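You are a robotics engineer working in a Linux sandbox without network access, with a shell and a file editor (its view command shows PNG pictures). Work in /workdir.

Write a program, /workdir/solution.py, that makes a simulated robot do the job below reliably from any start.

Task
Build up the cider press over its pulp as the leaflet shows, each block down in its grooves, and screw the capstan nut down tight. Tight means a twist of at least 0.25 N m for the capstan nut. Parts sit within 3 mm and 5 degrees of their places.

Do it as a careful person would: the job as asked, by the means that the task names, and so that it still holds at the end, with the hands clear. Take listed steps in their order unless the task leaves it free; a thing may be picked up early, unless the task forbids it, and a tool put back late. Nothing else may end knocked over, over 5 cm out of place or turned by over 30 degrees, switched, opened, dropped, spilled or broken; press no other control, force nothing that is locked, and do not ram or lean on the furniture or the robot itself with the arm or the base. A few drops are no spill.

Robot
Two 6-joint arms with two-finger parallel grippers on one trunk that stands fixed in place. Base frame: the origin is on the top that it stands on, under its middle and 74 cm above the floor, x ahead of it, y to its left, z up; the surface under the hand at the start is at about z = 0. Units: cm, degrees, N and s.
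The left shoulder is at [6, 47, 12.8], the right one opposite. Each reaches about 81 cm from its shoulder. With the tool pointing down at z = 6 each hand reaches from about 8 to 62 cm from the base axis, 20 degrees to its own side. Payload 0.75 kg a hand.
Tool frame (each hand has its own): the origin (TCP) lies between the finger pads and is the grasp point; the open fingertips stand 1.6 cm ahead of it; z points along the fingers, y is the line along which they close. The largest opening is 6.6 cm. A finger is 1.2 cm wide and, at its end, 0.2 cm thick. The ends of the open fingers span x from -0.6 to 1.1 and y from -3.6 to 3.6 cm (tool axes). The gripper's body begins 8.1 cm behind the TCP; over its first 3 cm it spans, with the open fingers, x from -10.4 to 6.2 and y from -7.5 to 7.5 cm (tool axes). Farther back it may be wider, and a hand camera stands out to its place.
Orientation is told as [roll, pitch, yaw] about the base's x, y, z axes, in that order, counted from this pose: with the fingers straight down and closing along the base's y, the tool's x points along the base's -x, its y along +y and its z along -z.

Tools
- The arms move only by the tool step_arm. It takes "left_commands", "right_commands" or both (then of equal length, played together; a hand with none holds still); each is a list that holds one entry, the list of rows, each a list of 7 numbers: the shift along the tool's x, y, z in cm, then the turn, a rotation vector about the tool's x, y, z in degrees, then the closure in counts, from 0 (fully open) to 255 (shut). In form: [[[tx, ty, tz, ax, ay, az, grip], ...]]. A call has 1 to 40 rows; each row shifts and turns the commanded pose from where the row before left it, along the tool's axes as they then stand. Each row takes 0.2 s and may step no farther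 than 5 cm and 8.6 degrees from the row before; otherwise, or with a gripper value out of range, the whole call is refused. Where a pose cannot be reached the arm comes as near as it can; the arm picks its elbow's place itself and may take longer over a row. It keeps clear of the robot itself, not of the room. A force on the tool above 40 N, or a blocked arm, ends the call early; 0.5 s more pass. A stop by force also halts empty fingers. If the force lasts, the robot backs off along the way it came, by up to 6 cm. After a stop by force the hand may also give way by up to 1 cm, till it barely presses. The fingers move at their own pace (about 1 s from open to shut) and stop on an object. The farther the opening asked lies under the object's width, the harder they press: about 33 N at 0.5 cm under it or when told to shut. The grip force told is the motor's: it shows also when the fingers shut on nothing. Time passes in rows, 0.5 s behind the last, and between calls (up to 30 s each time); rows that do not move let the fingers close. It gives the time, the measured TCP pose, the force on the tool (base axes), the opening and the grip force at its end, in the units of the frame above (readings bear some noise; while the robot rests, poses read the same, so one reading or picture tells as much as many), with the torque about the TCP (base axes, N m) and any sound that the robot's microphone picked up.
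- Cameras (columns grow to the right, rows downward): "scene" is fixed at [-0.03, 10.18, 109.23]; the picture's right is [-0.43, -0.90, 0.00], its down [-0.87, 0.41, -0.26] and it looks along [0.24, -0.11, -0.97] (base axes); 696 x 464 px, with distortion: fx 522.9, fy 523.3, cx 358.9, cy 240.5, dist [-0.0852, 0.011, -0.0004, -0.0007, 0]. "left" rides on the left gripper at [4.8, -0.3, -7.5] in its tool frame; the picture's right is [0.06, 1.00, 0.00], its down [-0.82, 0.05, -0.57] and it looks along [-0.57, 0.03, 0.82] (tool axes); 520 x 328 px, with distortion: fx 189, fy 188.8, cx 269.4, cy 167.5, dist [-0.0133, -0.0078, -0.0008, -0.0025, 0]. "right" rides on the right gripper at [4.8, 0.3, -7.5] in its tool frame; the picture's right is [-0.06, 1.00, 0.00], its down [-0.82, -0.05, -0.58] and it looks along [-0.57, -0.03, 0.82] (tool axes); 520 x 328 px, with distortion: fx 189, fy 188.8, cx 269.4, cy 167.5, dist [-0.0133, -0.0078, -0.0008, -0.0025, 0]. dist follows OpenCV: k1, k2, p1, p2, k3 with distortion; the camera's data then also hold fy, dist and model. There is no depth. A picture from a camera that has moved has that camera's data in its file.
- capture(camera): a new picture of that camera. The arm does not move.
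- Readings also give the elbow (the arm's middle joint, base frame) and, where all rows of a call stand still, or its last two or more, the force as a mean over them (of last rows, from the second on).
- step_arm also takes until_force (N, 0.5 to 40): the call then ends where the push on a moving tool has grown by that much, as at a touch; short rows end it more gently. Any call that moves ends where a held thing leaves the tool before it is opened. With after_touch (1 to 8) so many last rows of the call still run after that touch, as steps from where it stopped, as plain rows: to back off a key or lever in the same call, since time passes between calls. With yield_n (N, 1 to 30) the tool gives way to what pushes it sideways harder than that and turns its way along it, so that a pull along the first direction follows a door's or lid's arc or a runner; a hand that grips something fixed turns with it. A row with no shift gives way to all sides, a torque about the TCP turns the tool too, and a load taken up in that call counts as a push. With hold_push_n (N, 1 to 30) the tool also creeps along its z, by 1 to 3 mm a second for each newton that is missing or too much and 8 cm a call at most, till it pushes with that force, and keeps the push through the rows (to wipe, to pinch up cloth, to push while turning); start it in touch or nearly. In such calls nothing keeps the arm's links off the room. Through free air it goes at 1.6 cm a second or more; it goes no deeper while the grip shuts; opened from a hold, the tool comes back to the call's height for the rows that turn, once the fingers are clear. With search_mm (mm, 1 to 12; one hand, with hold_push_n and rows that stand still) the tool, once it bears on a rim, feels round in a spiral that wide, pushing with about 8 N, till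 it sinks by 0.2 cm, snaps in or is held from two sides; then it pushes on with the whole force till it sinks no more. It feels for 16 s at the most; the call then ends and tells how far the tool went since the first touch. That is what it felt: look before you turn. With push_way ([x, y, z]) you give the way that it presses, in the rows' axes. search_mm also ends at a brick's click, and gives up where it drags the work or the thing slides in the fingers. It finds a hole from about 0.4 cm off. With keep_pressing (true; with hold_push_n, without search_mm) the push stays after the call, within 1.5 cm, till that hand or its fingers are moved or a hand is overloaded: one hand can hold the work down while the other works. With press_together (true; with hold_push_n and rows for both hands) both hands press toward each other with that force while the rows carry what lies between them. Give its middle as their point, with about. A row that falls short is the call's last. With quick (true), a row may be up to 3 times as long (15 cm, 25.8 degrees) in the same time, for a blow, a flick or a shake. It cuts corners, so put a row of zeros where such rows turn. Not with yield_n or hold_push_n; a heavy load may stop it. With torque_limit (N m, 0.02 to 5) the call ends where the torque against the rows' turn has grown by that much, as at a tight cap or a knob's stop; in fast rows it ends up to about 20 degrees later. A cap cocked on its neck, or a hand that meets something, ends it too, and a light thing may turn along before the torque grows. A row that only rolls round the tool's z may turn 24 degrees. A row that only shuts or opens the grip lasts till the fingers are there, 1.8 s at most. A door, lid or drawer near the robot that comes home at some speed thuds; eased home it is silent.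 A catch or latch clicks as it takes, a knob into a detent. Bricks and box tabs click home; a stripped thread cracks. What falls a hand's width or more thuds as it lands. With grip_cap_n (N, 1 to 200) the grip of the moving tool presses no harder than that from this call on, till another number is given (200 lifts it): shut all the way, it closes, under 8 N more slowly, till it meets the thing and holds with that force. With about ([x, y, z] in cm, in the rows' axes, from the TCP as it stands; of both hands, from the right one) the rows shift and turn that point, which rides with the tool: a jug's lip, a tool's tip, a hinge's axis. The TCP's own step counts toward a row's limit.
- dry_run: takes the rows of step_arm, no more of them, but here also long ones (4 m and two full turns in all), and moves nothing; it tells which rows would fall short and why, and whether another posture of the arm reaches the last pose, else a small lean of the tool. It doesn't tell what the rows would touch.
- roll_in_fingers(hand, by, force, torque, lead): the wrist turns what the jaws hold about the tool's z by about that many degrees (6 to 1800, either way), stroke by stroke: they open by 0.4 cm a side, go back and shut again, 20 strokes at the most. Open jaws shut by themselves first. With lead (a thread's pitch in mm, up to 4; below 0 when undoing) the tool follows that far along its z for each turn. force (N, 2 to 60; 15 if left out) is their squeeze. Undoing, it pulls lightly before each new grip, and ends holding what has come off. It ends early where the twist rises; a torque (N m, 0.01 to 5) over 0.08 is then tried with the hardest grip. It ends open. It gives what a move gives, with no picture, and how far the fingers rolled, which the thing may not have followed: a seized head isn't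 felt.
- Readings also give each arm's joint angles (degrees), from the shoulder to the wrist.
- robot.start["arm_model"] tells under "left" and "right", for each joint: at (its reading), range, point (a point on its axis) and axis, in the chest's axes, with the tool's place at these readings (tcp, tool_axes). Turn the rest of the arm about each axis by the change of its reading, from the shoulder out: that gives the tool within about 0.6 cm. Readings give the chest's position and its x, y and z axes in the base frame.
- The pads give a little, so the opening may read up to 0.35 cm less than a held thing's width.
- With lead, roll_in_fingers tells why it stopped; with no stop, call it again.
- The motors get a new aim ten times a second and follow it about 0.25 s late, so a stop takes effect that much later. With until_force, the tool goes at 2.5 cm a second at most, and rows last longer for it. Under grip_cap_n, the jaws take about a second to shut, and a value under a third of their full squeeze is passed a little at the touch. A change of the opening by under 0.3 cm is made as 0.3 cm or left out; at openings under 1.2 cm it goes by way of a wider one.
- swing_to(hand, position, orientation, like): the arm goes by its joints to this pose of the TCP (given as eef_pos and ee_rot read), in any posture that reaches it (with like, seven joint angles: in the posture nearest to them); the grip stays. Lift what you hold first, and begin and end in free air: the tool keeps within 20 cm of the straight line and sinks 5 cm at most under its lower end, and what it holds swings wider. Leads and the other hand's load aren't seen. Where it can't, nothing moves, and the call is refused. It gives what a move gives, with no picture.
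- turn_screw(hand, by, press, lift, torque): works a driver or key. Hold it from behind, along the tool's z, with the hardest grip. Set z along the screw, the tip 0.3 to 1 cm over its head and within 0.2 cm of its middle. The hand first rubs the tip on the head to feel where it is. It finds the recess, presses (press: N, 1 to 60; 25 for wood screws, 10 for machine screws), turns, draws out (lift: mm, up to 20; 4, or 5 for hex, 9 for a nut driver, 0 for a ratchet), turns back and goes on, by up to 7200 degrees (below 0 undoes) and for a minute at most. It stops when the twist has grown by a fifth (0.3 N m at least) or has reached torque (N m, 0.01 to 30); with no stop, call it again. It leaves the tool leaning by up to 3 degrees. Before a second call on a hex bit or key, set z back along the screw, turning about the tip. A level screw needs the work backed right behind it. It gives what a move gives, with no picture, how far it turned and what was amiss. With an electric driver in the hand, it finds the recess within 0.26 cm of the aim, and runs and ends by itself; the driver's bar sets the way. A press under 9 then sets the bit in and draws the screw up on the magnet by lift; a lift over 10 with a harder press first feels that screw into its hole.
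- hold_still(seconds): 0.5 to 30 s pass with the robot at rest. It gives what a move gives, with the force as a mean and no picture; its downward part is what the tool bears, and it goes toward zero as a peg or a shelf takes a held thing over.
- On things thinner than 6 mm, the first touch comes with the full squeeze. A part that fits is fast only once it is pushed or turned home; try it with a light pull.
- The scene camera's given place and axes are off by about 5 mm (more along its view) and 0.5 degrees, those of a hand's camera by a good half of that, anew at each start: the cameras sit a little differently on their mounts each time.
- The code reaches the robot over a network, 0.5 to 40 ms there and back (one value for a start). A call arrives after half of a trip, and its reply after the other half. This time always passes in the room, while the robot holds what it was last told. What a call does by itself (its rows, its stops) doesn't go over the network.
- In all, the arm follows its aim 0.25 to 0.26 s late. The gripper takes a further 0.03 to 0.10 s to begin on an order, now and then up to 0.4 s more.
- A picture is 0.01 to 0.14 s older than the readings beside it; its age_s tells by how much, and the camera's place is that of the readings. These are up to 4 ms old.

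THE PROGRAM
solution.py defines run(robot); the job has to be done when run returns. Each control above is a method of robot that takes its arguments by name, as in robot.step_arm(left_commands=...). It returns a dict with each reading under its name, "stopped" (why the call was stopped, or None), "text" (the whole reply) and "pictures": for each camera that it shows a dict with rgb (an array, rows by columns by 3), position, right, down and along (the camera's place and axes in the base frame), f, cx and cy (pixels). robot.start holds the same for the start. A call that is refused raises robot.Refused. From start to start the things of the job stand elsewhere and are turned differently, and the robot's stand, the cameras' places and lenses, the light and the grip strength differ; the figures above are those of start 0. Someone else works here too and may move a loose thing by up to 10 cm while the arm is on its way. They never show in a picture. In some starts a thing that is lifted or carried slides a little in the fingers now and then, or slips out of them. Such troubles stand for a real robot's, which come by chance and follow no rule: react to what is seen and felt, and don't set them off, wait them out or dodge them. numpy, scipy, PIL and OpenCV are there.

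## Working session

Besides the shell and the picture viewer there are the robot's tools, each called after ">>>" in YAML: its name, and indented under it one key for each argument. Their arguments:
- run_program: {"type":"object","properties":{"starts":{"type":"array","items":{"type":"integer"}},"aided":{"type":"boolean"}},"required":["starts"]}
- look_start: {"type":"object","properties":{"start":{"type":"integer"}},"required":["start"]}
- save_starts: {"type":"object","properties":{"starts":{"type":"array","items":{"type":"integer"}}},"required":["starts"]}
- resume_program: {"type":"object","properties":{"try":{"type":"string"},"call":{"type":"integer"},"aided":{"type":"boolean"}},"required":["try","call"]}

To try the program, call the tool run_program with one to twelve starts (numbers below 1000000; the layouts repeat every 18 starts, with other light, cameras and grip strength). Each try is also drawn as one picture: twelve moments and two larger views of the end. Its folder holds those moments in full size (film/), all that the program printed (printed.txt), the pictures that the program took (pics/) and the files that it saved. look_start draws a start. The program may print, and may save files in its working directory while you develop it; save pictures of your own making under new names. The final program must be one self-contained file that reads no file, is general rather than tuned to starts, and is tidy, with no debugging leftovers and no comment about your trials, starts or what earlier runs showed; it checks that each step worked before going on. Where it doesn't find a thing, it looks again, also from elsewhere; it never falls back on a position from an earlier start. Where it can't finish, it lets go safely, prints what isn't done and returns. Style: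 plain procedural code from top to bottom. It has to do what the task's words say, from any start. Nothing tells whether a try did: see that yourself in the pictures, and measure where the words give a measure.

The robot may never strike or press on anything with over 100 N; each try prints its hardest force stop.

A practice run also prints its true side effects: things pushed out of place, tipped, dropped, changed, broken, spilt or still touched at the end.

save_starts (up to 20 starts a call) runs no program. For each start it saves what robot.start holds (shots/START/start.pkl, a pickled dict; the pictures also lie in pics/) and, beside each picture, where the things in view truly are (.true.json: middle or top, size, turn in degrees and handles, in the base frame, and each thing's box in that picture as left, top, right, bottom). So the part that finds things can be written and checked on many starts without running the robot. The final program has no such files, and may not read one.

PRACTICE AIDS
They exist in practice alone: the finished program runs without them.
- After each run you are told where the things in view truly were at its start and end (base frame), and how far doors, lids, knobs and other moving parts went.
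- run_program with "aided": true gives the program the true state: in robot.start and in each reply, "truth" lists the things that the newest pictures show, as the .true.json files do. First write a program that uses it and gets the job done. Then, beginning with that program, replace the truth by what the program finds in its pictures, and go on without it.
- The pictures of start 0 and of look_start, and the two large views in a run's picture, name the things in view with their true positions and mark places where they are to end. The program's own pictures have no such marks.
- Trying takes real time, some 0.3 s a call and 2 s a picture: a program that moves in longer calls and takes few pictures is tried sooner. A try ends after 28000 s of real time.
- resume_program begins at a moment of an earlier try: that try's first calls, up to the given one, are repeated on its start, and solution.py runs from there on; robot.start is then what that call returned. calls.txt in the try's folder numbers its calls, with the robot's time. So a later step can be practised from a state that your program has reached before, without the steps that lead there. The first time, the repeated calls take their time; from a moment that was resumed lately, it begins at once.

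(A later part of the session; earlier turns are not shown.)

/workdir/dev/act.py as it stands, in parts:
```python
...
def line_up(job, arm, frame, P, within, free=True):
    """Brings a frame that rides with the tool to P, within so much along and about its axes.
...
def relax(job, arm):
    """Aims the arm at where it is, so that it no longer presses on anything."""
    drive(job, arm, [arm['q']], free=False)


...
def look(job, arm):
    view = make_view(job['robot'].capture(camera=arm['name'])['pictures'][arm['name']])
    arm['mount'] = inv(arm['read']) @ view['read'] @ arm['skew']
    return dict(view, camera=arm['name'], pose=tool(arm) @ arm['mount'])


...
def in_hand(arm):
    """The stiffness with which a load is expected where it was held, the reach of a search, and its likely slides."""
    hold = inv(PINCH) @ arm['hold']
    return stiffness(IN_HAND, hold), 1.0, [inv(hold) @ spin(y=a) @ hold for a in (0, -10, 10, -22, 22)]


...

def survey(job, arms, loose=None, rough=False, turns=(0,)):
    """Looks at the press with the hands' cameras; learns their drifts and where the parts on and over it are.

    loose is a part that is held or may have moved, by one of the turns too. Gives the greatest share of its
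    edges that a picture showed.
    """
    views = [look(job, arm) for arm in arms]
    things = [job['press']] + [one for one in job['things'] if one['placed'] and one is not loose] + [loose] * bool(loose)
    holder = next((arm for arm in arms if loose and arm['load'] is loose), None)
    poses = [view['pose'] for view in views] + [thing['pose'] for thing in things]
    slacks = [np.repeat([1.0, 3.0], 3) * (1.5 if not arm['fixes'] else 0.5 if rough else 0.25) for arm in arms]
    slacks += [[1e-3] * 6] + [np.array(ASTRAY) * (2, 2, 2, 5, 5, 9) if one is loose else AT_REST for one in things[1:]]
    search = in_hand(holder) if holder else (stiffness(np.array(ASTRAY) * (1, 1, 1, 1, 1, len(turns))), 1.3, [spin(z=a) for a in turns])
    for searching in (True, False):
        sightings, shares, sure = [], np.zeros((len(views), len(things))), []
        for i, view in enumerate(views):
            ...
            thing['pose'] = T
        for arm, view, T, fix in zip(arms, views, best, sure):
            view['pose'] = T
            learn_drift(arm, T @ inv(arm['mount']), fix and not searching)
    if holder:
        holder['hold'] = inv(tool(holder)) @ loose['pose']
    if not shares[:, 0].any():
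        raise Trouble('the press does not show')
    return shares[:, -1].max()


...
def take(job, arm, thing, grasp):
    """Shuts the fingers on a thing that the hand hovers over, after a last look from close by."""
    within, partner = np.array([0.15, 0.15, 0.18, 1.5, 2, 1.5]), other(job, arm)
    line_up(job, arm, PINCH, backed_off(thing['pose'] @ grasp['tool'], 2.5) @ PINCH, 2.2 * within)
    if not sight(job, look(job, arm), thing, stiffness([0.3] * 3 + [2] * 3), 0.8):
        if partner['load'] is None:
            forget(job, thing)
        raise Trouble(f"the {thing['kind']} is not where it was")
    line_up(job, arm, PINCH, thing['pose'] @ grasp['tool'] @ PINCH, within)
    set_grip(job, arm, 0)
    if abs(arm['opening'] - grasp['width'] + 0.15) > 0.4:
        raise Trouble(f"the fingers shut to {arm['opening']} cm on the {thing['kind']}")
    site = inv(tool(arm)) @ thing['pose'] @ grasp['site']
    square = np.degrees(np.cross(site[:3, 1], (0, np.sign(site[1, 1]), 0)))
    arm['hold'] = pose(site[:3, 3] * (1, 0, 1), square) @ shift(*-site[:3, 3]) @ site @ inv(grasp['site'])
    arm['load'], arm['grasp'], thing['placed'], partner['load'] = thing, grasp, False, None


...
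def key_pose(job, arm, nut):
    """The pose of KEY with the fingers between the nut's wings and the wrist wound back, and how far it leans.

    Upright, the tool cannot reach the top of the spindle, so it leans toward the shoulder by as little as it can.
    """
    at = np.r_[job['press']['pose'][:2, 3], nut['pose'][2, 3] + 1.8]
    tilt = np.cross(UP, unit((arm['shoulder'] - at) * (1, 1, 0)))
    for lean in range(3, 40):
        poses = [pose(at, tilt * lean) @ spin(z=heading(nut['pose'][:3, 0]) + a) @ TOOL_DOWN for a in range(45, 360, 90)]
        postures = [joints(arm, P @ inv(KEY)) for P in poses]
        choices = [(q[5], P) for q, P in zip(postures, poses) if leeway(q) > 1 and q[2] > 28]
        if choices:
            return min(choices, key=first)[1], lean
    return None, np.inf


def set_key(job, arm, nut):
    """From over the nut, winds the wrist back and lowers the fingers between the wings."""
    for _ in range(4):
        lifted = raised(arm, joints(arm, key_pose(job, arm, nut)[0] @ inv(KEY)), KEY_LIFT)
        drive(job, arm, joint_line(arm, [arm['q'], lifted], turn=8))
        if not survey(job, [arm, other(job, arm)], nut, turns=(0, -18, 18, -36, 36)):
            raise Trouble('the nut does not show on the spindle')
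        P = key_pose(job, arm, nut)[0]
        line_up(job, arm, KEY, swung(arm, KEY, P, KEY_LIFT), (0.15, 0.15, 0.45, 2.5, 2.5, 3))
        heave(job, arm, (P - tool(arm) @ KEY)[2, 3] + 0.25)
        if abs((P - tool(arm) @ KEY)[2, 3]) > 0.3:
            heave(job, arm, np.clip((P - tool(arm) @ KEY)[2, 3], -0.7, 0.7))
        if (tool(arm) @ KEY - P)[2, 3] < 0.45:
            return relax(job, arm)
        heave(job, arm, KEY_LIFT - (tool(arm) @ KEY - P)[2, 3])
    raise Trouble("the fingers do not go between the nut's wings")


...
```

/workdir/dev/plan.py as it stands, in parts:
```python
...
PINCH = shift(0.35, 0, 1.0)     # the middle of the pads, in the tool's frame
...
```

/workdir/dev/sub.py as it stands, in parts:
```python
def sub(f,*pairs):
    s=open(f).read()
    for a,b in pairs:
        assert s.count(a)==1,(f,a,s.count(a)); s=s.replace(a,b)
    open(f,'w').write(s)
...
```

```bash
cd /workdir/dev; cat job.py harness.py build.py
```

```text
from act import *

# ---------------------------------------------------------------- keeping track of the loose parts

UPPER_ARM = make_shape([box(-6, 7, -5, 5, -33, 5)], unseen=1)
TABLE = (30, 0), (33, 55)   # the middle and half the size of the patch that is searched from overhead


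def loose(job, kind=None):
    return [thing for thing in job['things'] if not thing['placed'] and kind in (None, thing['kind'])]


def park(job, outward=18):
    """Swings both hands out to the sides, where they hide nothing."""
    for arm in job['arms']:
        out = pose(arm['shoulder'] * (1, 1, 0), (0, 0, outward * np.sign(arm['shoulder'][1])))
        travel(job, arm, out @ shift(23, 0, 30) @ TOOL_DOWN)


def look_down(job):
    """A picture from the scene's camera."""
    view = make_view(job['robot'].capture(camera='scene')['pictures']['scene'])
    return dict(view, camera='scene', pose=job.get('overhead', view['pose']))


def find_press(job):
    """Finds the board, the press and the leaflet, with the arms first here and then there."""
    for outward, camera in ((18, None), (70, None), (-35, 0), (-35, 1)):
        park(job, outward)
        view = look_down(job) if camera is None else look(job, job['arms'][camera])
        stand = find_stand(view)
        if stand:
            job['board'], job['press'] = ({'kind': kind, 'pose': T, 'placed': True} for kind, T in zip(('board', 'press'), stand))
            job['fixtures'] = list(zip((SHAPES['board'], PRESS_HULL, LEAFLET), stand)) + job['fixtures']
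            job['tint'] = board_tint(view, stand[0])
            if camera is None:
                job['overhead'] = view['pose']
            return take_stock(job, view, *TABLE)
    raise Trouble('the press is not to be seen')


def blinds(job, view):
    """What hides the table from a camera: (shape, pose in its frame, margin)."""
    solids = job['fixtures'][1:-1] + [(SHAPES[thing['kind']], thing['pose']) for thing in job['things'] if thing['placed']]
    solids = [(shape, T, -0.3) for shape, T in solids]
    for arm in job['arms']:
        if arm['name'] == view['camera']:
            solids.append((gripper_shape(arm['opening'] + 0.2, False), tool(arm), 0.2))
        else:
            elbow = forearm_frame(arm, arm['q']) @ shift(z=-arm['fore']) @ spin(y=-arm['q'][2])
            solids += [(shape, T, 0.8) for shape, T in arm_solids(arm, arm['q'], arm['opening']) + [(UPPER_ARM, elbow)]]
    return [(shape, inv(view['pose']) @ T, margin) for shape, T, margin in solids]


def overlap(one, another):
    return np.mean(depth_in(SHAPES[one['kind']], apply(inv(one['pose']) @ another['pose'], SHAPES[another['kind']]['core'])) < 0.3)


def take_stock(job, view, centre, half):
    """Brings the list of loose parts up to date from a picture of a patch of the table; gives those that it shows."""
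    screens, tint = blinds(job, view), board_tint(view, job['board']['pose'], job['tint'])
    kinds = [kind for kind in LEVEL if len(placed(job, kind)) < COUNT[kind]]
    fresh, unseen = find_parts(view, kinds, job['board']['pose'], centre, half, tint, screens), []
    for thing in loose(job):
        clear = in_sight(view, apply(thing['pose'], SHAPES[thing['kind']]['core']), screens)[1].mean()
        if clear > 0.7 and (np.abs(middle(thing)[:2] - centre) < half).all():
            fresh.append(examine(view, thing['kind'], [thing['pose']], tint, screens))
            fresh[-1]['score'] += 0.05
        else:
            unseen.append(thing)
    kept = [thing for thing in job['things'] if thing['placed']]
    for thing in sorted(fresh + unseen, key=lambda one: -one['score'] - 0.05 * any(one is new for new in fresh)):
        if (thing['score'] > FOUND and sum(one['kind'] == thing['kind'] for one in kept) < COUNT[thing['kind']]
                and all(max(overlap(one, thing), overlap(thing, one)) < 0.25 for one in kept)):
            kept.append(thing)
    job['things'] = kept
    job['odds'] = job['odds'] * (1 - 0.75 * in_sight(view, SPOTS, screens)[1] * (np.abs(SPOTS[:, :2] - centre) < half).all(axis=1))
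    for thing in loose(job, 'thrust bar') + loose(job, 'collar'):
        job['rests'].setdefault(thing['kind'], thing['pose'])
    return [thing for thing in kept if any(thing is new for new in fresh)]


def look_about(job, arm, centre, half):
    """Takes stock with a hand's camera, whose pose is first mended by the edges of the board and the press."""
    view, things = look(job, arm), [job['board'], job['press']]
    slack, sightings = np.repeat([0.7, 1.5], 3), []
    for k, thing in enumerate(things):
        T, share, count, info = sighting(job, view, thing, stiffness(slack, inv(view['pose']) @ thing['pose']), 3)
        if share > 0.45 and count > (25, 150)[k]:
            sightings.append((0, k + 1, T, trusted(T, info)))
    view['pose'] = reconcile([view['pose']] + [thing['pose'] for thing in things], [slack] + [[0.1] * 6] * 2, sightings)[0]
    learn_drift(arm, view['pose'] @ inv(arm['mount']), False)
    return take_stock(job, view, centre, half)


def make_way(job, arm, work):
    """Sends the other hand off if it is near tool poses that this one needs."""
    partner = other(job, arm)
    solids = [solid for X in work for solid in arm_solids(arm, joints(arm, X), 6.6)]
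    if arm_room(partner, partner['q'], gripper_skin(6.6), solids) < 2.4:
        take_post(job, partner, work)


def look_over(job, spot):
    """Looks down at a spot on the table with the hand on that side."""
    arm, obstacles = job['arms'][int(spot[1] < 0)], obstacles_for(job)
    bearing, arm['grip'] = heading(arm['shoulder'] - spot), 0
    poses = [eye_pose(arm, spot, bearing + around, height, away, 14) for away in (30, 36) for height in (75, 62, 50)
             for around in job['dice'].uniform(-60, 60, 4)]
    costs = [poses_cost(arm, [shift(z=-3) @ X], 6.6, obstacles) + 0.02 * k for k, X in enumerate(poses)]
    if min(costs) < np.inf:
        make_way(job, arm, [poses[np.argmin(costs)]])
        travel(job, arm, poses[np.argmin(costs)])
        look_about(job, arm, spot[:2], (17, 17))


def seek(job, kind):
    """Looks for a part with the hands, each time where it is likeliest to lie, and now and then from overhead."""
    bare = np.min([depth_in(shape, apply(inv(T), SPOTS)) for shape, T in job['fixtures']], axis=0) > 0.5
    for _ in range(12):
        job['looks'] += 1
        if job['looks'] % 5 == 2:
            park(job, 18 if job['looks'] % 2 == 0 else 60)
            take_stock(job, look_down(job), *TABLE)
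        else:
            spot = max(SPOTS[bare], key=lambda spot: (job['odds'] * bare) @ round_about(spot, 6))
            job['odds'] = job['odds'] * (1 - 0.6 * round_about(spot, 6))
            look_over(job, spot)
        if loose(job, kind):
            return
    raise Trouble(f'no {kind} is to be seen')


# ---------------------------------------------------------------- the job


def resting_goals(job, thing, roll):
    """Ways to bring a part just over a free patch of the board, on either side, rolled so far about its length."""
    kind, board = thing['kind'], job['board']['pose']
    obstacles = obstacles_for(job, thing)[1:] + [(SHAPES[one], shift(z=-STAND) @ T) for one, T in job['rests'].items()]
    body, poses = skin(SHAPES[kind]['solids'], 1.5), []
    for side in np.array([1, -1]) * np.sign(middle(thing)[1] + 1e-6):
        spots = [apply(board, (x, side * y, 0.4)) for x in range(-9, 10, 3) for y in range(12, 34, 3)]
        spots.sort(key=lambda spot: job['dice'].uniform(0, 1.5) - room(spot[None] + UP, np.array([-9.0]), obstacles, 8))
        poses += [pose(spot, (0, 0, a)) @ lying(kind, roll) for spot in spots[:4] for a in range(0, 360, 30)]
    return [[shift(z=3) @ P, P] for P in poses if room(apply(P, body), np.full(len(body), -1.0), obstacles) > 2.0]


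def ways_on(job, thing):
    """The lists of goals for a part, the best first: its place in the press, a rest upright, any other rest."""
    yield goals_for(job, thing['kind'])
    for roll in (0, 90, -90, 180):
        yield resting_goals(job, thing, roll)


def choose_move(job, thing):
    """The hand and grasp for a part; the more went wrong with it, the more the grasp is left to chance."""
    kind, obstacles = thing['kind'], obstacles_for(job, thing)
    for licence in ((0.0, [0]), (0.5, [0]), (0.7, [-16, 16])):
        choices = [dict(grasp, cost=grasp['cost'] + job['dice'].uniform(0, min(job['troubles'], 3)))
                   for grasp in grasps(kind, thing['pose'], *licence)]
        for number, goals in enumerate(ways_on(job, thing)):
            move = (number == 2 and best_passing(job['arms'], thing, choices, goals_for(job, kind), obstacles, job['dice'])
                    or best_move(job['arms'], thing['pose'], choices, goals, obstacles))
            if move:
                return move
    forget(job, thing)
    raise Trouble(f"no hand can take the {kind} as it lies")


def settle(job, arm, thing, fresh):
    """Shifts the hand's height and all that it has just seen, so that a part rests on the board, the table or its stand."""
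    points = apply(thing['pose'], SHAPES[thing['kind']]['points'])
    rise = (ground_at(job['board']['pose'], points, 0.7) - points[:, 2]).max()
    if np.linalg.norm((job['rests'].get(thing['kind'], STILL) - thing['pose'])[:2, 3]) < 5:
        rise = min(rise, rise + STAND, key=abs)
    if abs(rise) < 1.5:
        arm['drift'] = shift(z=rise) @ arm['drift']
        for one in fresh:
            one['pose'] = shift(z=rise) @ one['pose']


def approach(job, kind):
    """Brings a hand over a part of a kind, looking again and choosing anew until it lies as the grasp needs it."""
    for _ in range(6):
        if not loose(job, kind):
            seek(job, kind)
        thing = max(loose(job, kind), key=lambda one: one['score'] + one.get('visited', 0))
        arm, grasp = choose_move(job, thing)
        X, arm['grip'] = thing['pose'] @ grasp['tool'], counts_for(grasp['opening'])
        make_way(job, arm, [backed_off(X, 7), X])
        travel(job, arm, backed_off(X, 7))
        fresh = look_about(job, arm, middle(thing)[:2], (14, 14))
        seen = min((one for one in fresh if one['kind'] == kind), key=lambda one: gap(one['pose'], thing['pose'])[0], default=None)
        if seen is None:
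            forget(job, thing)
            continue
        settle(job, arm, seen, fresh)
        alike = (seen['pose'] @ spin(z=a) for a in range(0, 360, SYMMETRY.get(kind, 180)))
        seen.update(pose=min(alike, key=lambda T: gap(T, thing['pose'])[1]), visited=1)
        moved, turned = gap(seen['pose'], thing['pose'])
        if moved < 2.5 and turned < 17 and taking_cost(arm, seen['pose'], grasp, obstacles_for(job, seen)) < np.inf:
            return arm, seen, grasp
    raise Trouble(f'the {kind} does not lie as it seemed')


def choose_goal(job, arm, ways):
    """The number of the first list of goals that the load can reach as it is held, and the easiest goal in it."""
    for number, goals in enumerate(ways):
        goal = best_goal(arm, inv(arm['hold']), arm['grasp']['width'], goals, obstacles_for(job, arm['load']))[1]
        if goal:
            return number, goal
    raise Trouble(f"the {arm['load']['kind']} cannot be put anywhere as it is held")


def check_place(job, arm, thing):
    """Looks whether a part that was let go in the press is where it belongs, and books it as placed if so."""
    kind = thing['kind']
    if not survey(job, [arm, other(job, arm)], thing):
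        forget(job, thing)
        raise Trouble(f'the {kind} does not show in the press')
    T = inv(job['press']['pose']) @ thing['pose']
    places = [place_of(job, kind, side) @ spin(z=a) for side in (1, -1) for a in range(0, 360, SYMMETRY.get(kind, 180))]
    beside, over = misfit(thing, min(places, key=lambda P: sum(gap(P, thing['pose']))))
    job['notes'].append('-> %.2f/%.2f' % (beside, over))
    if kind == 'nut':
        thing['placed'] = beside < 0.4 and T[2, 3] < SPINDLE_TOP - 0.3
    else:
        thing['placed'] = beside < min(0.28, (0.18 if kind in BLOCKS else 0.24) + 0.04 * job['troubles']) and over < 0.3
        if thing['placed']:
            thing['pose'] = job['press']['pose'] @ pose((*T[:2, 3], LEVEL[kind]), (0, 0, heading(T[:3, 0])))
    if not thing['placed']:
        raise Trouble(f'the {kind} lies {beside:.1f} cm beside and {over:.1f} cm over its place')


def bring(job, kind):
    """Takes a part of a kind into the press, by way of the other hand if need be, or to where it can be taken better."""
    arm, thing, grasp = approach(job, kind)
    take(job, arm, thing, grasp)
    job['looks'] = 0
    glide(job, arm, shift(z=1.5) @ tool(arm), shift(z=4) @ tool(arm))
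    regard_load(job, arm)
    number, goal = choose_goal(job, arm, ways_on(job, thing))
    meeting = number > 1 and best_meeting([arm, other(job, arm)], kind, inv(arm['hold']), grasp['width'],
                                          goals_for(job, kind), obstacles_for(job, thing), job['dice'])
    if meeting:
        make_way(job, arm, [meeting[1] @ inv(arm['hold'])])
        pass_over(job, arm, *meeting)
        arm = other(job, arm)
        number, goal = choose_goal(job, arm, ways_on(job, thing))
    if number == 0:
        insert(job, arm, goal)
        let_go(job, arm)
        check_place(job, arm, thing)
    else:
        make_way(job, arm, [P @ inv(arm['hold']) for P in goal])
        set_down(job, arm, goal)
        let_go(job, arm)


def get_clear(job, arm):
    """Frees a hand after trouble: a load is lifted clear and put on the board, empty fingers open and draw back."""
    thing = arm['load']
    if thing is None:
        if arm['grip'] == SHUT:
            set_grip(job, arm, max(arm['opening'] + 1.2, 3))
        if arm_room(arm, arm['q'], gripper_skin(arm['opening']), obstacles_for(job)) < 1:
            draw_back(job, arm, backed_off(tool(arm), 4.5))
        return
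    over = inv(job['press']['pose']) @ thing['pose']
    threaded = np.hypot(*over[:2, 3]) < 1 and COUNT[thing['kind']] == 1
    draw_back(job, arm, shift(z=max(2, (SPINDLE_TOP + 1.5 - over[2, 3]) * threaded)) @ tool(arm))
    goal = choose_goal(job, arm, list(ways_on(job, thing))[1:])[1]
    make_way(job, arm, [P @ inv(arm['hold']) for P in goal])
    set_down(job, arm, goal)
    let_go(job, arm)


def free_hands(job):
    for arm in sorted(job['arms'], key=lambda one: one['load'] is not None):
        get_clear(job, arm)


def next_step(job):
    """Does the next thing that the leaflet asks for."""
    if job['troubled']:
        free_hands(job)
    job['troubled'] = False
    if job['press'] is None:
        find_press(job)
        for arm in job['arms']:
            take_post(job, arm)
    kind = next((kind for kind in LEVEL if len(placed(job, kind)) < COUNT[kind]), None)
    if kind is None:
        job['twist'] = screw_down(job, placed(job, 'nut')[0])
        return
    before = len(placed(job, kind))
    bring(job, kind)
    job['troubles'] *= len(placed(job, kind)) == before


def new_job(robot):
    arms = [make_arm(robot.start, hand) for hand in HANDS]
    fixtures = [(MAST, STILL)] + [(ARM_BASE, shift(*arm['shoulder'][:2])) for arm in arms] + [(TRUNK, STILL)]
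    job = {'robot': robot, 'arms': arms, 'dice': np.random.default_rng(0), 'fixtures': fixtures, 'press': None, 'things': [],
           'rests': {}, 'odds': round_about((30, 0, 0), 30), 'looks': 0, 'troubles': 0, 'troubled': False, 'twist': None, 'notes': []}
    take_readings(job, robot.start)
    return job


def leave(job):
    """Empties both hands and swings them clear, after a last look at the press."""
    for _ in range(4):
        try:
            free_hands(job)
            return park(job)
        except (Trouble, job['robot'].Refused) as trouble:
            print(f'While leaving, {trouble}.')


def run(robot):
    job = new_job(robot)
    for _ in range(60):
        try:
            next_step(job)
        except (Trouble, robot.Refused) as trouble:
            print(f'Trying again, since {trouble}.')
            job['troubled'], job['troubles'] = True, job['troubles'] + 1
        if job['twist'] or job['troubles'] > 8:
            break
    leave(job)
    missing = [kind for kind in LEVEL for _ in range(COUNT[kind] - len(placed(job, kind)))]
    if job['twist']:
        print(f"The press is built up and the nut is tight ({job['twist']:.2f} N m).")
    else:
        print('Not done:', ', '.join([f'a {kind} is not in its place' for kind in missing] + ['the nut is not tight']) + '.')
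import pickle, time, traceback
CPU_CAP=800
def tlist(t): return [] if t is None else t['things'] if isinstance(t,dict) else t
def snapshot(job):
    s={k:v for k,v in job.items() if k not in('robot','arms','fixtures','notes')}
    s['fixtures']=[T for _,T in job['fixtures']]
    s['arms']=[{k:(v if k!='load' else (None if v is None else ([t is v for t in job['things']]+[True]).index(True))) for k,v in a.items()} for a in job['arms']]
    return s
def restore(s,robot=None):
    job=dict({'odds':np.ones(len(SPOTS)),'looks':0},**s); job.update(robot=robot,notes=[]); job['things']=[dict(t) for t in s['things']]; job['arms']=[dict(a) for a in s['arms']]
    F=s['fixtures']+[STILL]*(len(s['fixtures'])%3==0)
    job['fixtures']=list(zip([SHAPES['board'],PRESS_HULL,LEAFLET,MAST,ARM_BASE,ARM_BASE,TRUNK][-len(F):],F))
    for a in job['arms']: a['load']=None if a['load'] is None else job['things'][a['load']]
    return job
def bare(r):
    r=dict(r); r['pictures']={c:{k:v for k,v in p.items() if k!='rgb'} for c,p in (r.get('pictures') or {}).items()}; r['text']=r.get('text','')[-300:] if r.get('stopped') else ''; return r
class Spy:
    def __init__(s,robot):
        s.r=robot; s.start=robot.start; s.Refused=robot.Refused; s.n=0; s.job=None; s.t=0; s.f=open('log.pkl','wb'); s.said=[]
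        pickle.dump(dict(n=0,call='start',args={},stack=[],reply=bare(robot.start),job=None,said=[],cpu=0),s.f)
    def __getattr__(s,name):
        def call(**k):
            r=getattr(s.r,name)(**k); s.n+=1; s.t=r.get('t',s.t)
            st=[f.name for f in traceback.extract_stack()[:-1]]; st=st[len(st)-st[::-1].index('run'):] if 'run' in st else st
            if s.job: s.said+=s.job['notes']; s.job['notes'].clear()
            pickle.dump(dict(n=s.n,call=name,args=k,stack=st,reply=bare(r),job=snapshot(s.job) if s.job else None,said=s.said,cpu=time.process_time()),s.f); s.said=[]; s.f.flush()
            if time.process_time()>CPU_CAP and name=='capture': raise RuntimeError('cpu cap')
            return r
        return call
_run,_new_job,_print=run,new_job,print
def new_job(robot):
    if 'STATE' in globals():
        import base64,zlib
        robot.job=restore(pickle.loads(zlib.decompress(base64.b64decode(STATE))),robot); take_readings(robot.job,robot.start)
    else: robot.job=_new_job(robot)
    return robot.job
def print(*a):
    t=' '.join(map(str,a)); SPY.said.append('!! '+t); _print(SPY.n,t.replace('Trying again, since ','')[:90])
def run(robot):
    global SPY
    SPY=Spy(robot)
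    try: _run(SPY)
    except Exception: SPY.said.append(traceback.format_exc()); _print(SPY.n,traceback.format_exc()[-300:])
    SPY.hold_still(seconds=0.5); _print('calls',SPY.n,'cpu',round(time.process_time()))
import sys,re
out=[]
for f in sys.argv[1:]:
    s=open(f'/workdir/dev/{f}.py').read()
    s=re.sub(r'^from (geo|kin|parts|see|plan|act|job) import \*\n','',s,flags=re.M)
    out.append(s.strip('\n')+'\n')
open('/workdir/solution.py','w').write('\n\n'.join(out))
```

```bash
cd /workdir/dev; cat rl.py; cat x7.py; cat mkstate.py; cat sub.py
```

```text
from data import *
from job import *
import act,job as jobmod,os
src=open('/workdir/dev/harness.py').read(); exec(src[:src.index('def bare')])
def rough_pose(t):
    k,W=rough(t); return k,(W[0] if W else None)
def load(run):
    d=sorted(glob.glob(f'/workdir/runs/{run}'.replace(':','_start')))[-1]; L=[]
    with open(d+'/log.pkl','rb') as f:
        try:
            while True: L.append(pickle.load(f))
        except Exception: pass
    files=sorted([p for p in glob.glob(d+'/pics/*.png') if not os.path.basename(p).startswith('000')],key=lambda p:int(os.path.basename(p).split('_')[0]))
    caps=[e for e in L if e['call']=='capture']
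    for e,p in zip(caps[::-1],files[::-1]) if len(files)>len(caps) else zip(caps,files): e['file']=p
    L[0]['dir']=d
    return L
def reply_of(e):
    r=dict(e['reply']); c=e['args']['camera']; assert e['file'].endswith(c+'.png')
    r['pictures']={c:dict(r['pictures'][c],rgb=cv2.imread(e['file'])[:,:,::-1].copy())}; return r
getjob=restore
def getview(e,job):
    cam=e['args']['camera']; v=make_view(reply_of(e)['pictures'][cam]); arm=None; v['camera']=cam
    if cam!='scene':
        arm=job['arms'][HANDS.index(cam)]; arm['mount']=inv(arm['read'])@v['read']@arm.get('skew',np.eye(4)); v['pose']=tool(arm)@arm['mount']
    else: v['pose']=job.get('overhead',v['read'])
    return v,arm
def draw(job,v,s=2,box_=None,gamma=0.8,press=True):
    h,w=v['rgb'].shape[:2]; b=box_ or (0,0,w,h); im=None
    im=overlay(v,SHAPES['press'],inv(v['pose'])@(job['press']['pose'] if press else shift(z=900)),screens_in(job,v,job['press']),s=s,box_=b,gamma=gamma,col=(0,255,255))
    for t in job['things']: im=overlay(v,SHAPES[t['kind']],inv(v['pose'])@t['pose'],screens_in(job,v,t),s=s,box_=b,im=im,col=(0,255,0))
    return im
def after(L,n):
    """the job as it stood after the pictures up to n were worked in"""
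    return getjob(next(e for e in L[n+1:] if e['call']!='capture')['job'])
def show(L,ns,s=1.5,box_=None,cols=2,marks=True,gamma=.8):
    ims=[]
    for n in ns:
        j=after(L,n); v,_=getview(L[n],j); h,w=v['rgb'].shape[:2]
        im=draw(j,v,s,box_,gamma) if marks else crop(v['rgb'].astype(np.uint8),*(box_ or (0,0,w,h)),s,gamma)
        cv2.putText(im,str(n),(4,18),0,0.6,(255,255,0),2); ims.append(im)
    montage(ims,cols)
def calls(L,a=0,b=9999):
    for e in L[1:]:
        if a<=e['n']<=b:
            r=e['reply']; x=''
            for t in e['said']: print('   ',t)
            if e['call']=='step_arm':
                h=[k for k in e['args'] if 'commands' in k][0].split('_')[0]
                x=f"{h[0]}{len(e['args'][h+'_commands'][0])} p{r[h+'_eef_pos']} F{np.round(r[h+'_contact_force']).astype(int)} op{r[h+'_opening']} {r['stopped'] or ''}"
            elif e['call']=='capture': x=e['args']['camera']
            print(e['n'],r.get('t',''),'/'.join([f for f in e['stack'] if f not in('next_step','bring','play','drive','call','<listcomp>')][:3]),x)
def story(L):
    """one line for each step"""
    out,last='',None
    for e in L[1:]:
        st=[f for f in e['stack'] if f not in('next_step','bring','<listcomp>')]; top=st[0] if st else ''
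        for t in e['said']: out+=('\n'+t+'\n' if len(t)>20 else ' '+t)
        if top!=last:
            if top=='approach' : out+='\n'
            j=e['job']; extra=''
            if top in('insert','set_down'): extra=''.join('(%s %s)'%(a['name'][0].upper(),j['things'][a['load']]['kind']) for a in j['arms'] if a['load'] is not None)
            if top not in('let_go','check_place'): out+=' %s%s@%d'%(top[:8],extra,e['n'])
            last=top
    print(out.replace('\n\n','\n'))
class Replay:
    def __init__(s,entries): s.e=list(entries)
    def capture(s,camera):
        e=s.e.pop(0); assert e['args']['camera']==camera; return reply_of(e)
if __name__=='__main__':
    for r in sys.argv[1:]:
        for d in sorted(glob.glob(f'/workdir/runs/{r}*'.replace(':','_start'))): print('==',os.path.basename(d)); story(load(os.path.basename(d)))
def truth(L,n,kind):
    return [(t['centre'],t.get('yaw'),t.get('tilt')) for t in tlist(L[n]['reply'].get('truth')) if rough(t)[0]==kind]
def track(L,a,b,kind):
    for e in L[a:b+1]:
        if e['call']=='capture' and L[e['n']+1]['call']!='capture':
            j=after(L,e['n']); print(e['n'],e['stack'][-4:-1],'true',truth(L,e['n'],kind) or truth(L,e['n']-1,kind),'est',[(middle(t).round(1).tolist(),round(heading(t['pose'][:3,0])),round(angle(t['pose'][:3,2],UP)),round(float(t['score']),2)) for t in j['things'] if t['kind']==kind and not t['placed']])
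def drop(job,arm,rng):
    thing=arm['load']; kind=thing['kind']
    goal=job['press']['pose']@shift(0,0,12)
    X=tool(arm); side=np.sign(arm['shoulder'][1])
    to=np.r_[X[:2,3]+rng.uniform(0,0.45)*(job['press']['pose'][:2,3]-X[:2,3]),rng.uniform(15,23)]
    for k in range(40):
        Y=pose(to+rng.normal(0,0.1*k,3)*(1,1,0),rng.normal(0,[22,22,20]))@shift(*-X[:3,3])@X
        if poses_cost(arm,[Y],4,obstacles_for(job,thing))<1.5 and room(apply(Y@arm['hold'],SHAPES[kind]['corners']),np.full(len(SHAPES[kind]['corners']),1.0),obstacles_for(job,thing))>1: break
    make_way(job,arm,[Y]); travel(job,arm,Y)
    spot=middle(thing)*(1,1,0)+(0,0,2)
    arm['load']=None; set_grip(job,arm,6.6); forget(job,thing); job['robot'].hold_still(seconds=1)
    SPY.said.append('DROP '+kind)
    look(job,arm)
    for _ in range(2): look_over(job,spot+rng.normal(0,2,3)*(1,1,0))
def _run(robot):
    job=new_job(robot); find_press(job); rng=np.random.default_rng(int(abs(robot.start['left_eef_pos'][0])*1000))
    for arm in job['arms']: take_post(job,arm)
    kinds=[str(k) for _ in range(3) for k in rng.permutation(list(LEVEL))]
    for n,kind in enumerate(kinds):
        try:
            free_hands(job)
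            if not loose(job,kind): continue
            job['troubles']=0
            arm,thing,grasp=approach(job,str(kind)); take(job,arm,thing,grasp)
            glide(job,arm,shift(z=1.5)@tool(arm),shift(z=4)@tool(arm))
            drop(job,arm,rng)
            if n%4==3: park(job); take_stock(job,look_down(job),*TABLE)
        except Exception as t: SPY.said.append('!! '+repr(t))
        if time.process_time()>520: break
    leave(job)
def seek(job,kind): raise Trouble('lost '+kind)
def seat(job,kind,side): return place_of(job,kind,side)
# usage: mkstate.py run n  -> state.py holds the job as it was just before call n+1
from rl import *
import base64,zlib
L=load(sys.argv[1]); n=int(sys.argv[2]); s=L[n+1]['job']
open('state.py','w').write('STATE=%r\n'%base64.b64encode(zlib.compress(pickle.dumps(s))))
def sub(f,*pairs):
    s=open(f).read()
    for a,b in pairs:
        assert s.count(a)==1,(f,a,s.count(a)); s=s.replace(a,b)
    open(f,'w').write(s)
def between(f,a,b):
    s=open(f).read(); i=s.index(a); return s[i:s.index(b,i)] if b else s[i:]
```

```bash
cd /workdir/dev; ls -t *.py | head -20; for f in $(ls -t *.py | head -8); do echo "#### $f"; head -c 1800 $f; done
```

```text
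q8.py
q7.py
e1.py
q6.py
q5.py
x7.py
q4.py
q3.py
q2.py
q1.py
rl.py
t32.py
see.py
harness.py
job.py
parts.py
o4.py
o3.py
o2.py
o1.py
#### q8.py
from rl import *
rows=[]
for d in sorted(glob.glob(f'/workdir/runs/{sys.argv[1]}*')):
    L=load(os.path.basename(d))
    for e in L[1:-3]:
        if 'relax' in e['stack'] and 'let_go' in e['stack'] and 'pass_over' not in e['stack'] and 'get_clear' not in e['stack']:
            n=e['n']; h=HANDS.index([k for k in e['args'] if 'commands' in k][0].split('_')[0])
            js=[getjob(L[m]['job']) for m in (n,n+1,n+2)]; P=[(tool(j['arms'][h])@PINCH)[:3,3] for j in js]; th=js[0]['arms'][h]['load']
            if middle(th)[2]<12: continue
            near=lambda m:np.array(min((t[0] for t in truth(L,m,th['kind'])),key=lambda c:np.linalg.norm(c-middle(th)),default=[np.nan]*3))
            a=js[0]['arms'][h]
            rows.append((d[-2:],n,th['kind'],P[1]-P[0],P[2]-P[1],near(n)-near(n-1),near(n+1)-near(n),near(n+2)-near(n+1),a['sag'][1:3],(joints_for(a,a['aim'])-a['q'])[1:3]))
R=np.array([[r[3][2],np.hypot(*r[3][:2]),r[4][2],np.hypot(*r[4][:2]),np.hypot(*r[5][:2]),np.hypot(*r[6][:2]),np.hypot(*r[7][:2])] for r in rows])
print('relax dz, dxy | open dz dxy | part xy at relax, open, back'); print(np.nanpercentile(R,[5,25,50,75,95,100],axis=0).round(2))
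for r in rows:
    if abs(r[3][2])>.35 or max(np.hypot(*x[:2]) for x in r[5:8])>.21: print(r[0],r[1],r[2],*[x.round(2) for x in r[3:]])
#### q7.py
from rl import *
for d in sorted(glob.glob(f'/workdir/runs/{sys.argv[1]}*')):
    L=load(os.path.basename(d)); out=[]
    for e in L[1:-1]:
        if e['call']=='step_arm' and 'roll' in e['stack'] and 'torque_limit' in e['args']:
            h=HANDS.index([k for k in e['args'] if 'commands' in k][0].split('_')[0]); r=[]
            for s in (L[e['n']-1]['job'],e['job'],L[e['n']+1]['job']):
                j=getjob(s); r.append((tool(j['arms'][h])@KEY)[:3,3]-placed(j,'nut')[0]['pose'][:3,3])
            out.append('%.1f>%.1f>%.1f/%.1f>%.1f'%(r[0][2],r[1][2],r[2][2],np.hypot(*r[1][:2]),np.hypot(*r[2][:2])))
    print(d[-2:],' '.join(out))
#### e1.py
# true end errors (relative to the press) of each run; cm
from rl import *
def end_errors(L):
    T=None
    for e in L[::-1]:
        ts=tlist(e['reply'].get('truth'))
        if sum(rough(t)[0] in LEVEL and t['centre'][2]>13 for t in ts if 'centre' in t)==9 and any(t['name']=='basket press' for t in ts): T=ts; break
    if T is None: return 'not all nine in view/placed'
    p=next(t for t in T if t['name']=='basket press'); P=pose(p['centre'],(0,0,p['yaw']+90))@shift(1.2); out=[]
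    for k in LEVEL:
        for t in T:
            if rough(t)[0]==k:
                c=apply(inv(P),t['centre']); due={'half plate':(3.65*np.sign(c[0]),0),'long block':(0,3.3*np.sign(c[1])),'dark block':(3.3*np.sign(c[0]),0)}.get(k,(0,0))
                z={'half plate':15.45,'long block':16.3,'dark block':18.3,'thrust bar':19.7,'collar':20.6,'nut':22.1}[k]
                d=np.linalg.norm(np.r_[c[:2]-due,t['centre'][2]-z]); yaw=abs(wrap(t['yaw']-p['yaw'],90)) if k not in('collar','nut') else 0
                out.append('%s%.2f%s'%(k[0],d,'/%d'%max(yaw,min(t['tilt'],180-t['tilt'] if k in('collar','thrust bar') else 999)) if yaw>1 or 1<t['tilt']<179 or (t['tilt']>90 and k not in('collar','thrust bar')) else ''))
    return '@%d '%e['n']+' '.join(out)+' press %s %s'%(p['centre'],p['yaw'])
if __name__=='__main__':
    for d in sorted(glob.glob(f'/workdir/runs/{sys.argv[1]}*')): print(d[-2:],end_errors(load(os.path.basename(d))))
#### q6.py
from rl import *
drops=[]
for d in sorted(glob.glob('/workdir/runs/025_start*')):
    L=load(os.path.basename(d)); s=d[-2:]
    for e in L[1:]:
        for t in e['said']:
            if t.startswith('DROP'):
                kind=t[5:]; n=e['n']
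                a=[a for a in L[n-3]['job']['arms'] if a['load'] is not None]; tcp=np.array(L[n-2]['reply'][a[0]['name']+'_eef_pos'])
                prev=[np.array(x[0]) for x in truth(L,n-3,kind) if x[0][2]<8]
                caps=[m for m in range(n,min(n+9,len(L)-1)) if L[m]['call']=='capture' and 'drop' in L[m]['stack'] and 'look_about' in L[m]['stack']]
                ts=[x for m in [n]+caps for x in tlist(L[m]['reply'].get('truth')) if rough(x)[0]==kind and all(np.linalg.norm(p-x['centre'])>0.3 for p in prev)]
                if not ts: continue
                x=min(ts,key=lambda x:np.linalg.norm(x['centre'][:2]-tcp[:2])); res=[]; bad=False
                for m in caps:
                    j=after(L,m); c=[t for t in j['things'] if t['kind']==kind]
                    t=min(c,key=lambda t:np.linalg.norm(middle(t)-x['centre']),default=None)
                    if t is None or np.linalg.norm(middle(t)-x['centre'])>6: res.append('%d:-'%m); bad=True; continue
                    tilt=angle(t['pose'][:3,2],UP); dt=abs(tilt-x['tilt'])
                    if kind in('thrust bar','collar'): dt=min(dt,abs(180-tilt-x['tilt']))
                    dd=np.linalg.norm(middle(t)-x['centre']); res.append('%d:d%.1f t%.0f s%.2f'%(m,dd,tilt,t['score'])); bad|=dd>2 or dt>12
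                drops.append((s,n,kind,x,caps))
                if bad: print(s,kind,x['centre'],'t',x['tilt'],'|',' '.join(res))
print(len(drops)); pickle.dump(drops,open('drops.pkl','wb'))
#### q5.py
from rl import *
import collections
out=[]
for d in sorted(glob.glob('/workdir/runs/025_start*')):
    L=load(os.path.basename(d)); s=d[-2:]
    for e in L[1:]:
        for t in e['said']:
            if t.startswith('!!'): print(s,e['n'],t[:110])
            if t.startswith('DROP'):
                kind=t[5:]; n=e['n']; before=L[n-2]['job']; 
                a=[a for a in L[n-3]['job']['arms'] if a['load'] is not None]; 
                tcp=np.array(L[n-2]['reply'][a[0]['name']+'_eef_pos'])
                prev=[np.array(x[0]) for x in truth(L,n-3,kind) if x[0][2]<8]
                ts=[x for m in range(n,min(n+6,len(L))) if L[m]['call']=='capture' for x in tlist(L[m]['reply'].get('truth')) if rough(x)[0]==kind and all(np.linalg.norm(p-x['centre'])>0.3 for p in prev)]
                if not ts: out.append((kind,s,n,None)); continue
                x=min(ts,key=lambda x:np.linalg.norm(x['centre'][:2]-tcp[:2])); out.append((kind,s,n,x['centre'],x['tilt'],x['foot_top_z'],round(np.linalg.norm(x['centre'][:2]-tcp[:2]),1)))
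for k in LEVEL:
    print(k,' '.join('%s@%d:%s'%(o[1],o[2],'?' if o[3] is None else 't%d,z%.1f,d%.0f'%(o[4],o[3][2],o[6])) for o in out if o[0]==k))
#### x7.py
def drop(job,arm,rng):
    thing=arm['load']; kind=thing['kind']
    goal=job['press']['pose']@shift(0,0,12)
    X=tool(arm); side=np.sign(arm['shoulder'][1])
    to=np.r_[X[:2,3]+rng.uniform(0,0.45)*(job['press']['pose'][:2,3]-X[:2,3]),rng.uniform(15,23)]
    for k in range(40):
        Y=pose(to+rng.normal(0,0.1*k,3)*(1,1,0),rng.normal(0,[22,22,20]))@shift(*-X[:3,3])@X
        if poses_cost(arm,[Y],4,obstacles_for(job,thing))<1.5 and room(apply(Y@arm['hold'],SHAPES[kind]['corners']),np.full(len(SHAPES[kind]['corners']),1.0),obstacles_for(job,thing))>1: break
    make_way(job,arm,[Y]); travel(job,arm,Y)
    spot=middle(thing)*(1,1,0)+(0,0,2)
    arm['load']=None; set_grip(job,arm,6.6); forget(job,thing); job['robot'].hold_still(seconds=1)
    SPY.said.append('DROP '+kind)
    look(job,arm)
    for _ in range(2): look_over(job,spot+rng.normal(0,2,3)*(1,1,0))
def _run(robot):
    job=new_job(robot); find_press(job); rng=np.random.default_rng(int(abs(robot.start['left_eef_pos'][0])*1000))
    for arm in job['arms']: take_post(job,arm)
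    kinds=[str(k) for _ in range(3) for k in rng.permutation(list(LEVEL))]
    for n,kind in enumerate(kinds):
        try:
            free_hands(job)
            if not loose(job,kind): continue
            job['troubles']=0
            arm,thing,grasp=approach(job,str(kind)); take(job,arm,thing,grasp)
            glide(job,arm,shift(z=1.5)@tool(arm),shift(z=4)@tool(arm))
            drop(job,arm,rng)
            if n%4==3: park(job); take_stock(job,look_down(job),*TABLE)
        except Exception as t: SPY.said.append('!! '+repr(t))
        if time.process_time()>520: break
    leave(job)
def seek(job,kind): raise Trouble('lost '+kind)
def seat(job,kind,side): return place_of(job,kind,side)
#### q4.py
from rl import *
def follow(L,a,b,kind):
    for e in L[a:b+1]:
        r=e['reply']; j=getjob(L[e['n']+1]['job'])
        for t in e['said']: print('   ',t)
        if e['call']=='capture' and L[e['n']+1]['call']=='capture': continue
        th=[t for t in j['things'] if t['kind']==kind and not t['placed']]
        x=''
        if e['call']=='step_arm':
            h=[k for k in e['args'] if 'commands' in k][0].split('_')[0]; x=f"{h[0]} {r[h+'_eef_pos']} op{r[h+'_opening']}"
        print(e['n'],'/'.join([f for f in e['stack'] if f not in ('next_step','bring','play','drive','look','<listcomp>')][:3]),x,'true',[t for t in truth(L,e['n'],kind)],'est',[(middle(t).round(2).tolist(),round(angle(t['pose'][:3,2],UP))) for t in th])
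if __name__=='__main__':
    L=load(sys.argv[1]); print(getjob(L[int(sys.argv[2])]['job'])['press']['pose'][:3,3].round(2)); follow(L,int(sys.argv[2]),int(sys.argv[3]),sys.argv[4])
#### q3.py
from rl import *
for d in sorted(glob.glob('/workdir/runs/02[0-9]_start*')):
    try: L=load(os.path.basename(d))
    except Exception: continue
    for e in L[1:]:
        if any('slipped' in t for t in e['said']):
            n=e['n']-1; p=L[n]; j=p['job']; a=[a for a in j['arms'] if a['load'] is not None][0]; th=j['things'][a['load']]
            g=max(x['n'] for x in L[:n] if 'set_grip' in x['stack'])
            nxt=next((truth(L,m,th['kind']) for m in range(n+1,min(n+12,len(L))) if L[m]['call']=='capture' and truth(L,m,th['kind'])),None)
            print(os.path.basename(d),n,th['kind'],[f for f in p['stack'] if f not in('next_step','bring','play','drive')],'dt %.1f'%(p['reply']['t']-L[g]['reply']['t']),'from',middle(th).round(1),'tcp',p['reply'][a['name']+'_eef_pos'],'now',truth(L,n,th['kind']),'later',nxt,p['reply']['stopped'],[ (k,v) for k,v in p['reply'].items() if 'sound' in k])
```

```bash
cd /workdir/dev; mkdir -p old/c9; cp geo.py kin.py parts.py see.py plan.py act.py job.py harness.py old/c9/; cat t41.py; echo ------; cat t32.py | head -40
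cat > e9a.py <<'EOF'
from sub import *
sub('act.py',
 ("for a in (0, -10, 10, -22, 22)]","for a in (0, -10, 10, -22, 22, -35, 35)]"),
 ("def survey(job, arms, loose=None, rough=False, turns=(0,)):","def survey(job, arms, loose=None, rough=False, turns=(0,), views=None):"),
 ("""    loose is a part that is held or may have moved, by one of the turns too. Gives the greatest share of its
    edges that a picture showed.
    \"\"\"
    views = [look(job, arm) for arm in arms]
""","""    loose is a part that is held or may have moved, by one of the turns too. Gives the share of its edges that
    showed, summed over the pictures.
    \"\"\"
    views = views or [look(job, arm) for arm in arms]
"""),
 ("    return shares[:, -1].max()\n","    return shares[:, -1].sum()\n"),
 ("nut['pose'][2, 3] + 1.8]","nut['pose'][2, 3] + 1.55]"),
 ("            return relax(job, arm)\n","            return\n"),
 ("    line_up(job, arm, PINCH, thing['pose'] @ grasp['tool'] @ PINCH, within)\n","    line_up(job, arm, PINCH, thing['pose'] @ grasp['tool'] @ PINCH, within, free=False)\n"),
)
EOF
python3 e9a.py; grep -n "relax" act.py job.py
```

```text
from t32 import *
def describe(job,th):
    t0=time.time(); arm,g=choose_move(job,th); t1=time.time()
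    s='%s %s up%s: %s site%s lean%d op%.1f gr%.1f %ds'%(th['kind'],middle(th).round(),th['pose'][2,:3].round(1),arm['name'],g['site'][:3,3].round(1),angle(-(th['pose']@g['tool'])[:3,2],UP),g['opening'],g['graze'],t1-t0)
    pair=[arm,other(job,arm)]
    m=best_meeting(pair,th['kind'],g['held'],g['width'],goals_for(job,th['kind']),obstacles_for(job,th),job['dice'])
    if m:
        h,M=m; pts,sp=gripper_skin(h['opening'])
        s+=' -> taker site%s lean%d room%.1f at%s tilts %d %d q %s %s %ds'%(h['site'][:3,3].round(1),angle(-h['tool'][:3,2],UP),depth_in(gripper_shape(g['width']+1),apply(inv(g['held'])@h['tool'],pts)).min(),M[:3,3].round(),angle(-(M@g['held'])[:3,2],UP),angle(-(M@h['tool'])[:3,2],UP),joints(pair[0],M@g['held']).round(),joints(pair[1],M@h['tool']).round(),time.time()-t1)
    print(s,flush=True)
def fill(job,kind):
    for k in LEVEL:
        if k==kind: break
        for th in loose(job,k): th['pose']=goals_for(job,k)[0][-1]; th['placed']=True
if __name__=='__main__':
  for n in (3,5,9,14):
    job=fake(n)
    for th in loose(job):
        if abs(th['pose'][2,2])<.5: fill(job,th['kind']); describe(job,th)
  for kind in('long block','dark block','nut'):
    job=fake(0); fill(job,kind); th=loose(job,kind)[0]; th['pose']=pose((24,-24,1.1),(0,0,20))@lying(kind,180); describe(job,th)
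------
# offline kinematic run of the planner over the layouts
from data import *
from job import *
from t13 import world
def fake(n):
    s=pickle.load(open(f'/workdir/shots/{n}/start.pkl','rb'))
    class R: start=s
    job=new_job(R); arms,T=world(n); P=[(rough(t)[0],rough(t)[1],t) for t in T if rough(t)[1]]
    press=[p[1][0] for p in P if p[0]=='press'][0]; board=shift(z=-RIM)@press
    v=make_view(s['pictures']['scene']); lf=[pose([*t['centre'][:2],0],[0,0,t['yaw']+90])@shift(-9.65) for t in T if 'leaflet' in t['name']] or [{5:pose([55.5,5.8,0],[0,0,3.1]),8:pose([54.1,6.9,0])}[n]]
    job['board'],job['press']=({'kind':k,'pose':X,'placed':True} for k,X in(('board',board),('press',press)))
    job['fixtures']=[(SHAPES['board'],board),(PRESS_HULL,press),(LEAFLET,lf[0])]+job['fixtures']
    job['things']=[dict(kind=k,pose=W[0],placed=False,score=.6,tilt=t['tilt']) for k,W,t in P if k in LEVEL]
    for t in job['things']:
        if t['kind'] in('thrust bar','collar'): job['rests'][t['kind']]=t['pose']
    return job
if __name__=='__main__':
  for n in map(int,sys.argv[1:]):
    job=fake(n); out=[]
    for kind in LEVEL:
        for th in loose(job,kind):
            t0=time.time()
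            try:
                arm,g=choose_move(job,th); ob=obstacles_for(job,th)
                num=next(k for k,goals in enumerate(ways_on(job,th)) if best_goal(arm,g['held'],g['width'],goals,ob)[1])
                out.append('%s%s%s%d%s:%ds'%(kind[0],arm['name'][0].upper(),'*'*num,angle(-(th['pose']@g['tool'])[:3,2],UP),'n'*(g['opening']<min(6.5,g['width']+2))+'G'*(g['graze']>0),time.time()-t0))
            except Trouble as e: out.append('NONE(%s %s t%d)'%(kind,middle(th).round(),th['tilt'])); job['things'].append(th)
            th['pose']=goals_for(job,kind)[0][-1]; th['placed']=True
    print(n,len(job['things']),*out,flush=True)
act.py:124:def relax(job, arm):
act.py:506:    relax(job, arm)
```

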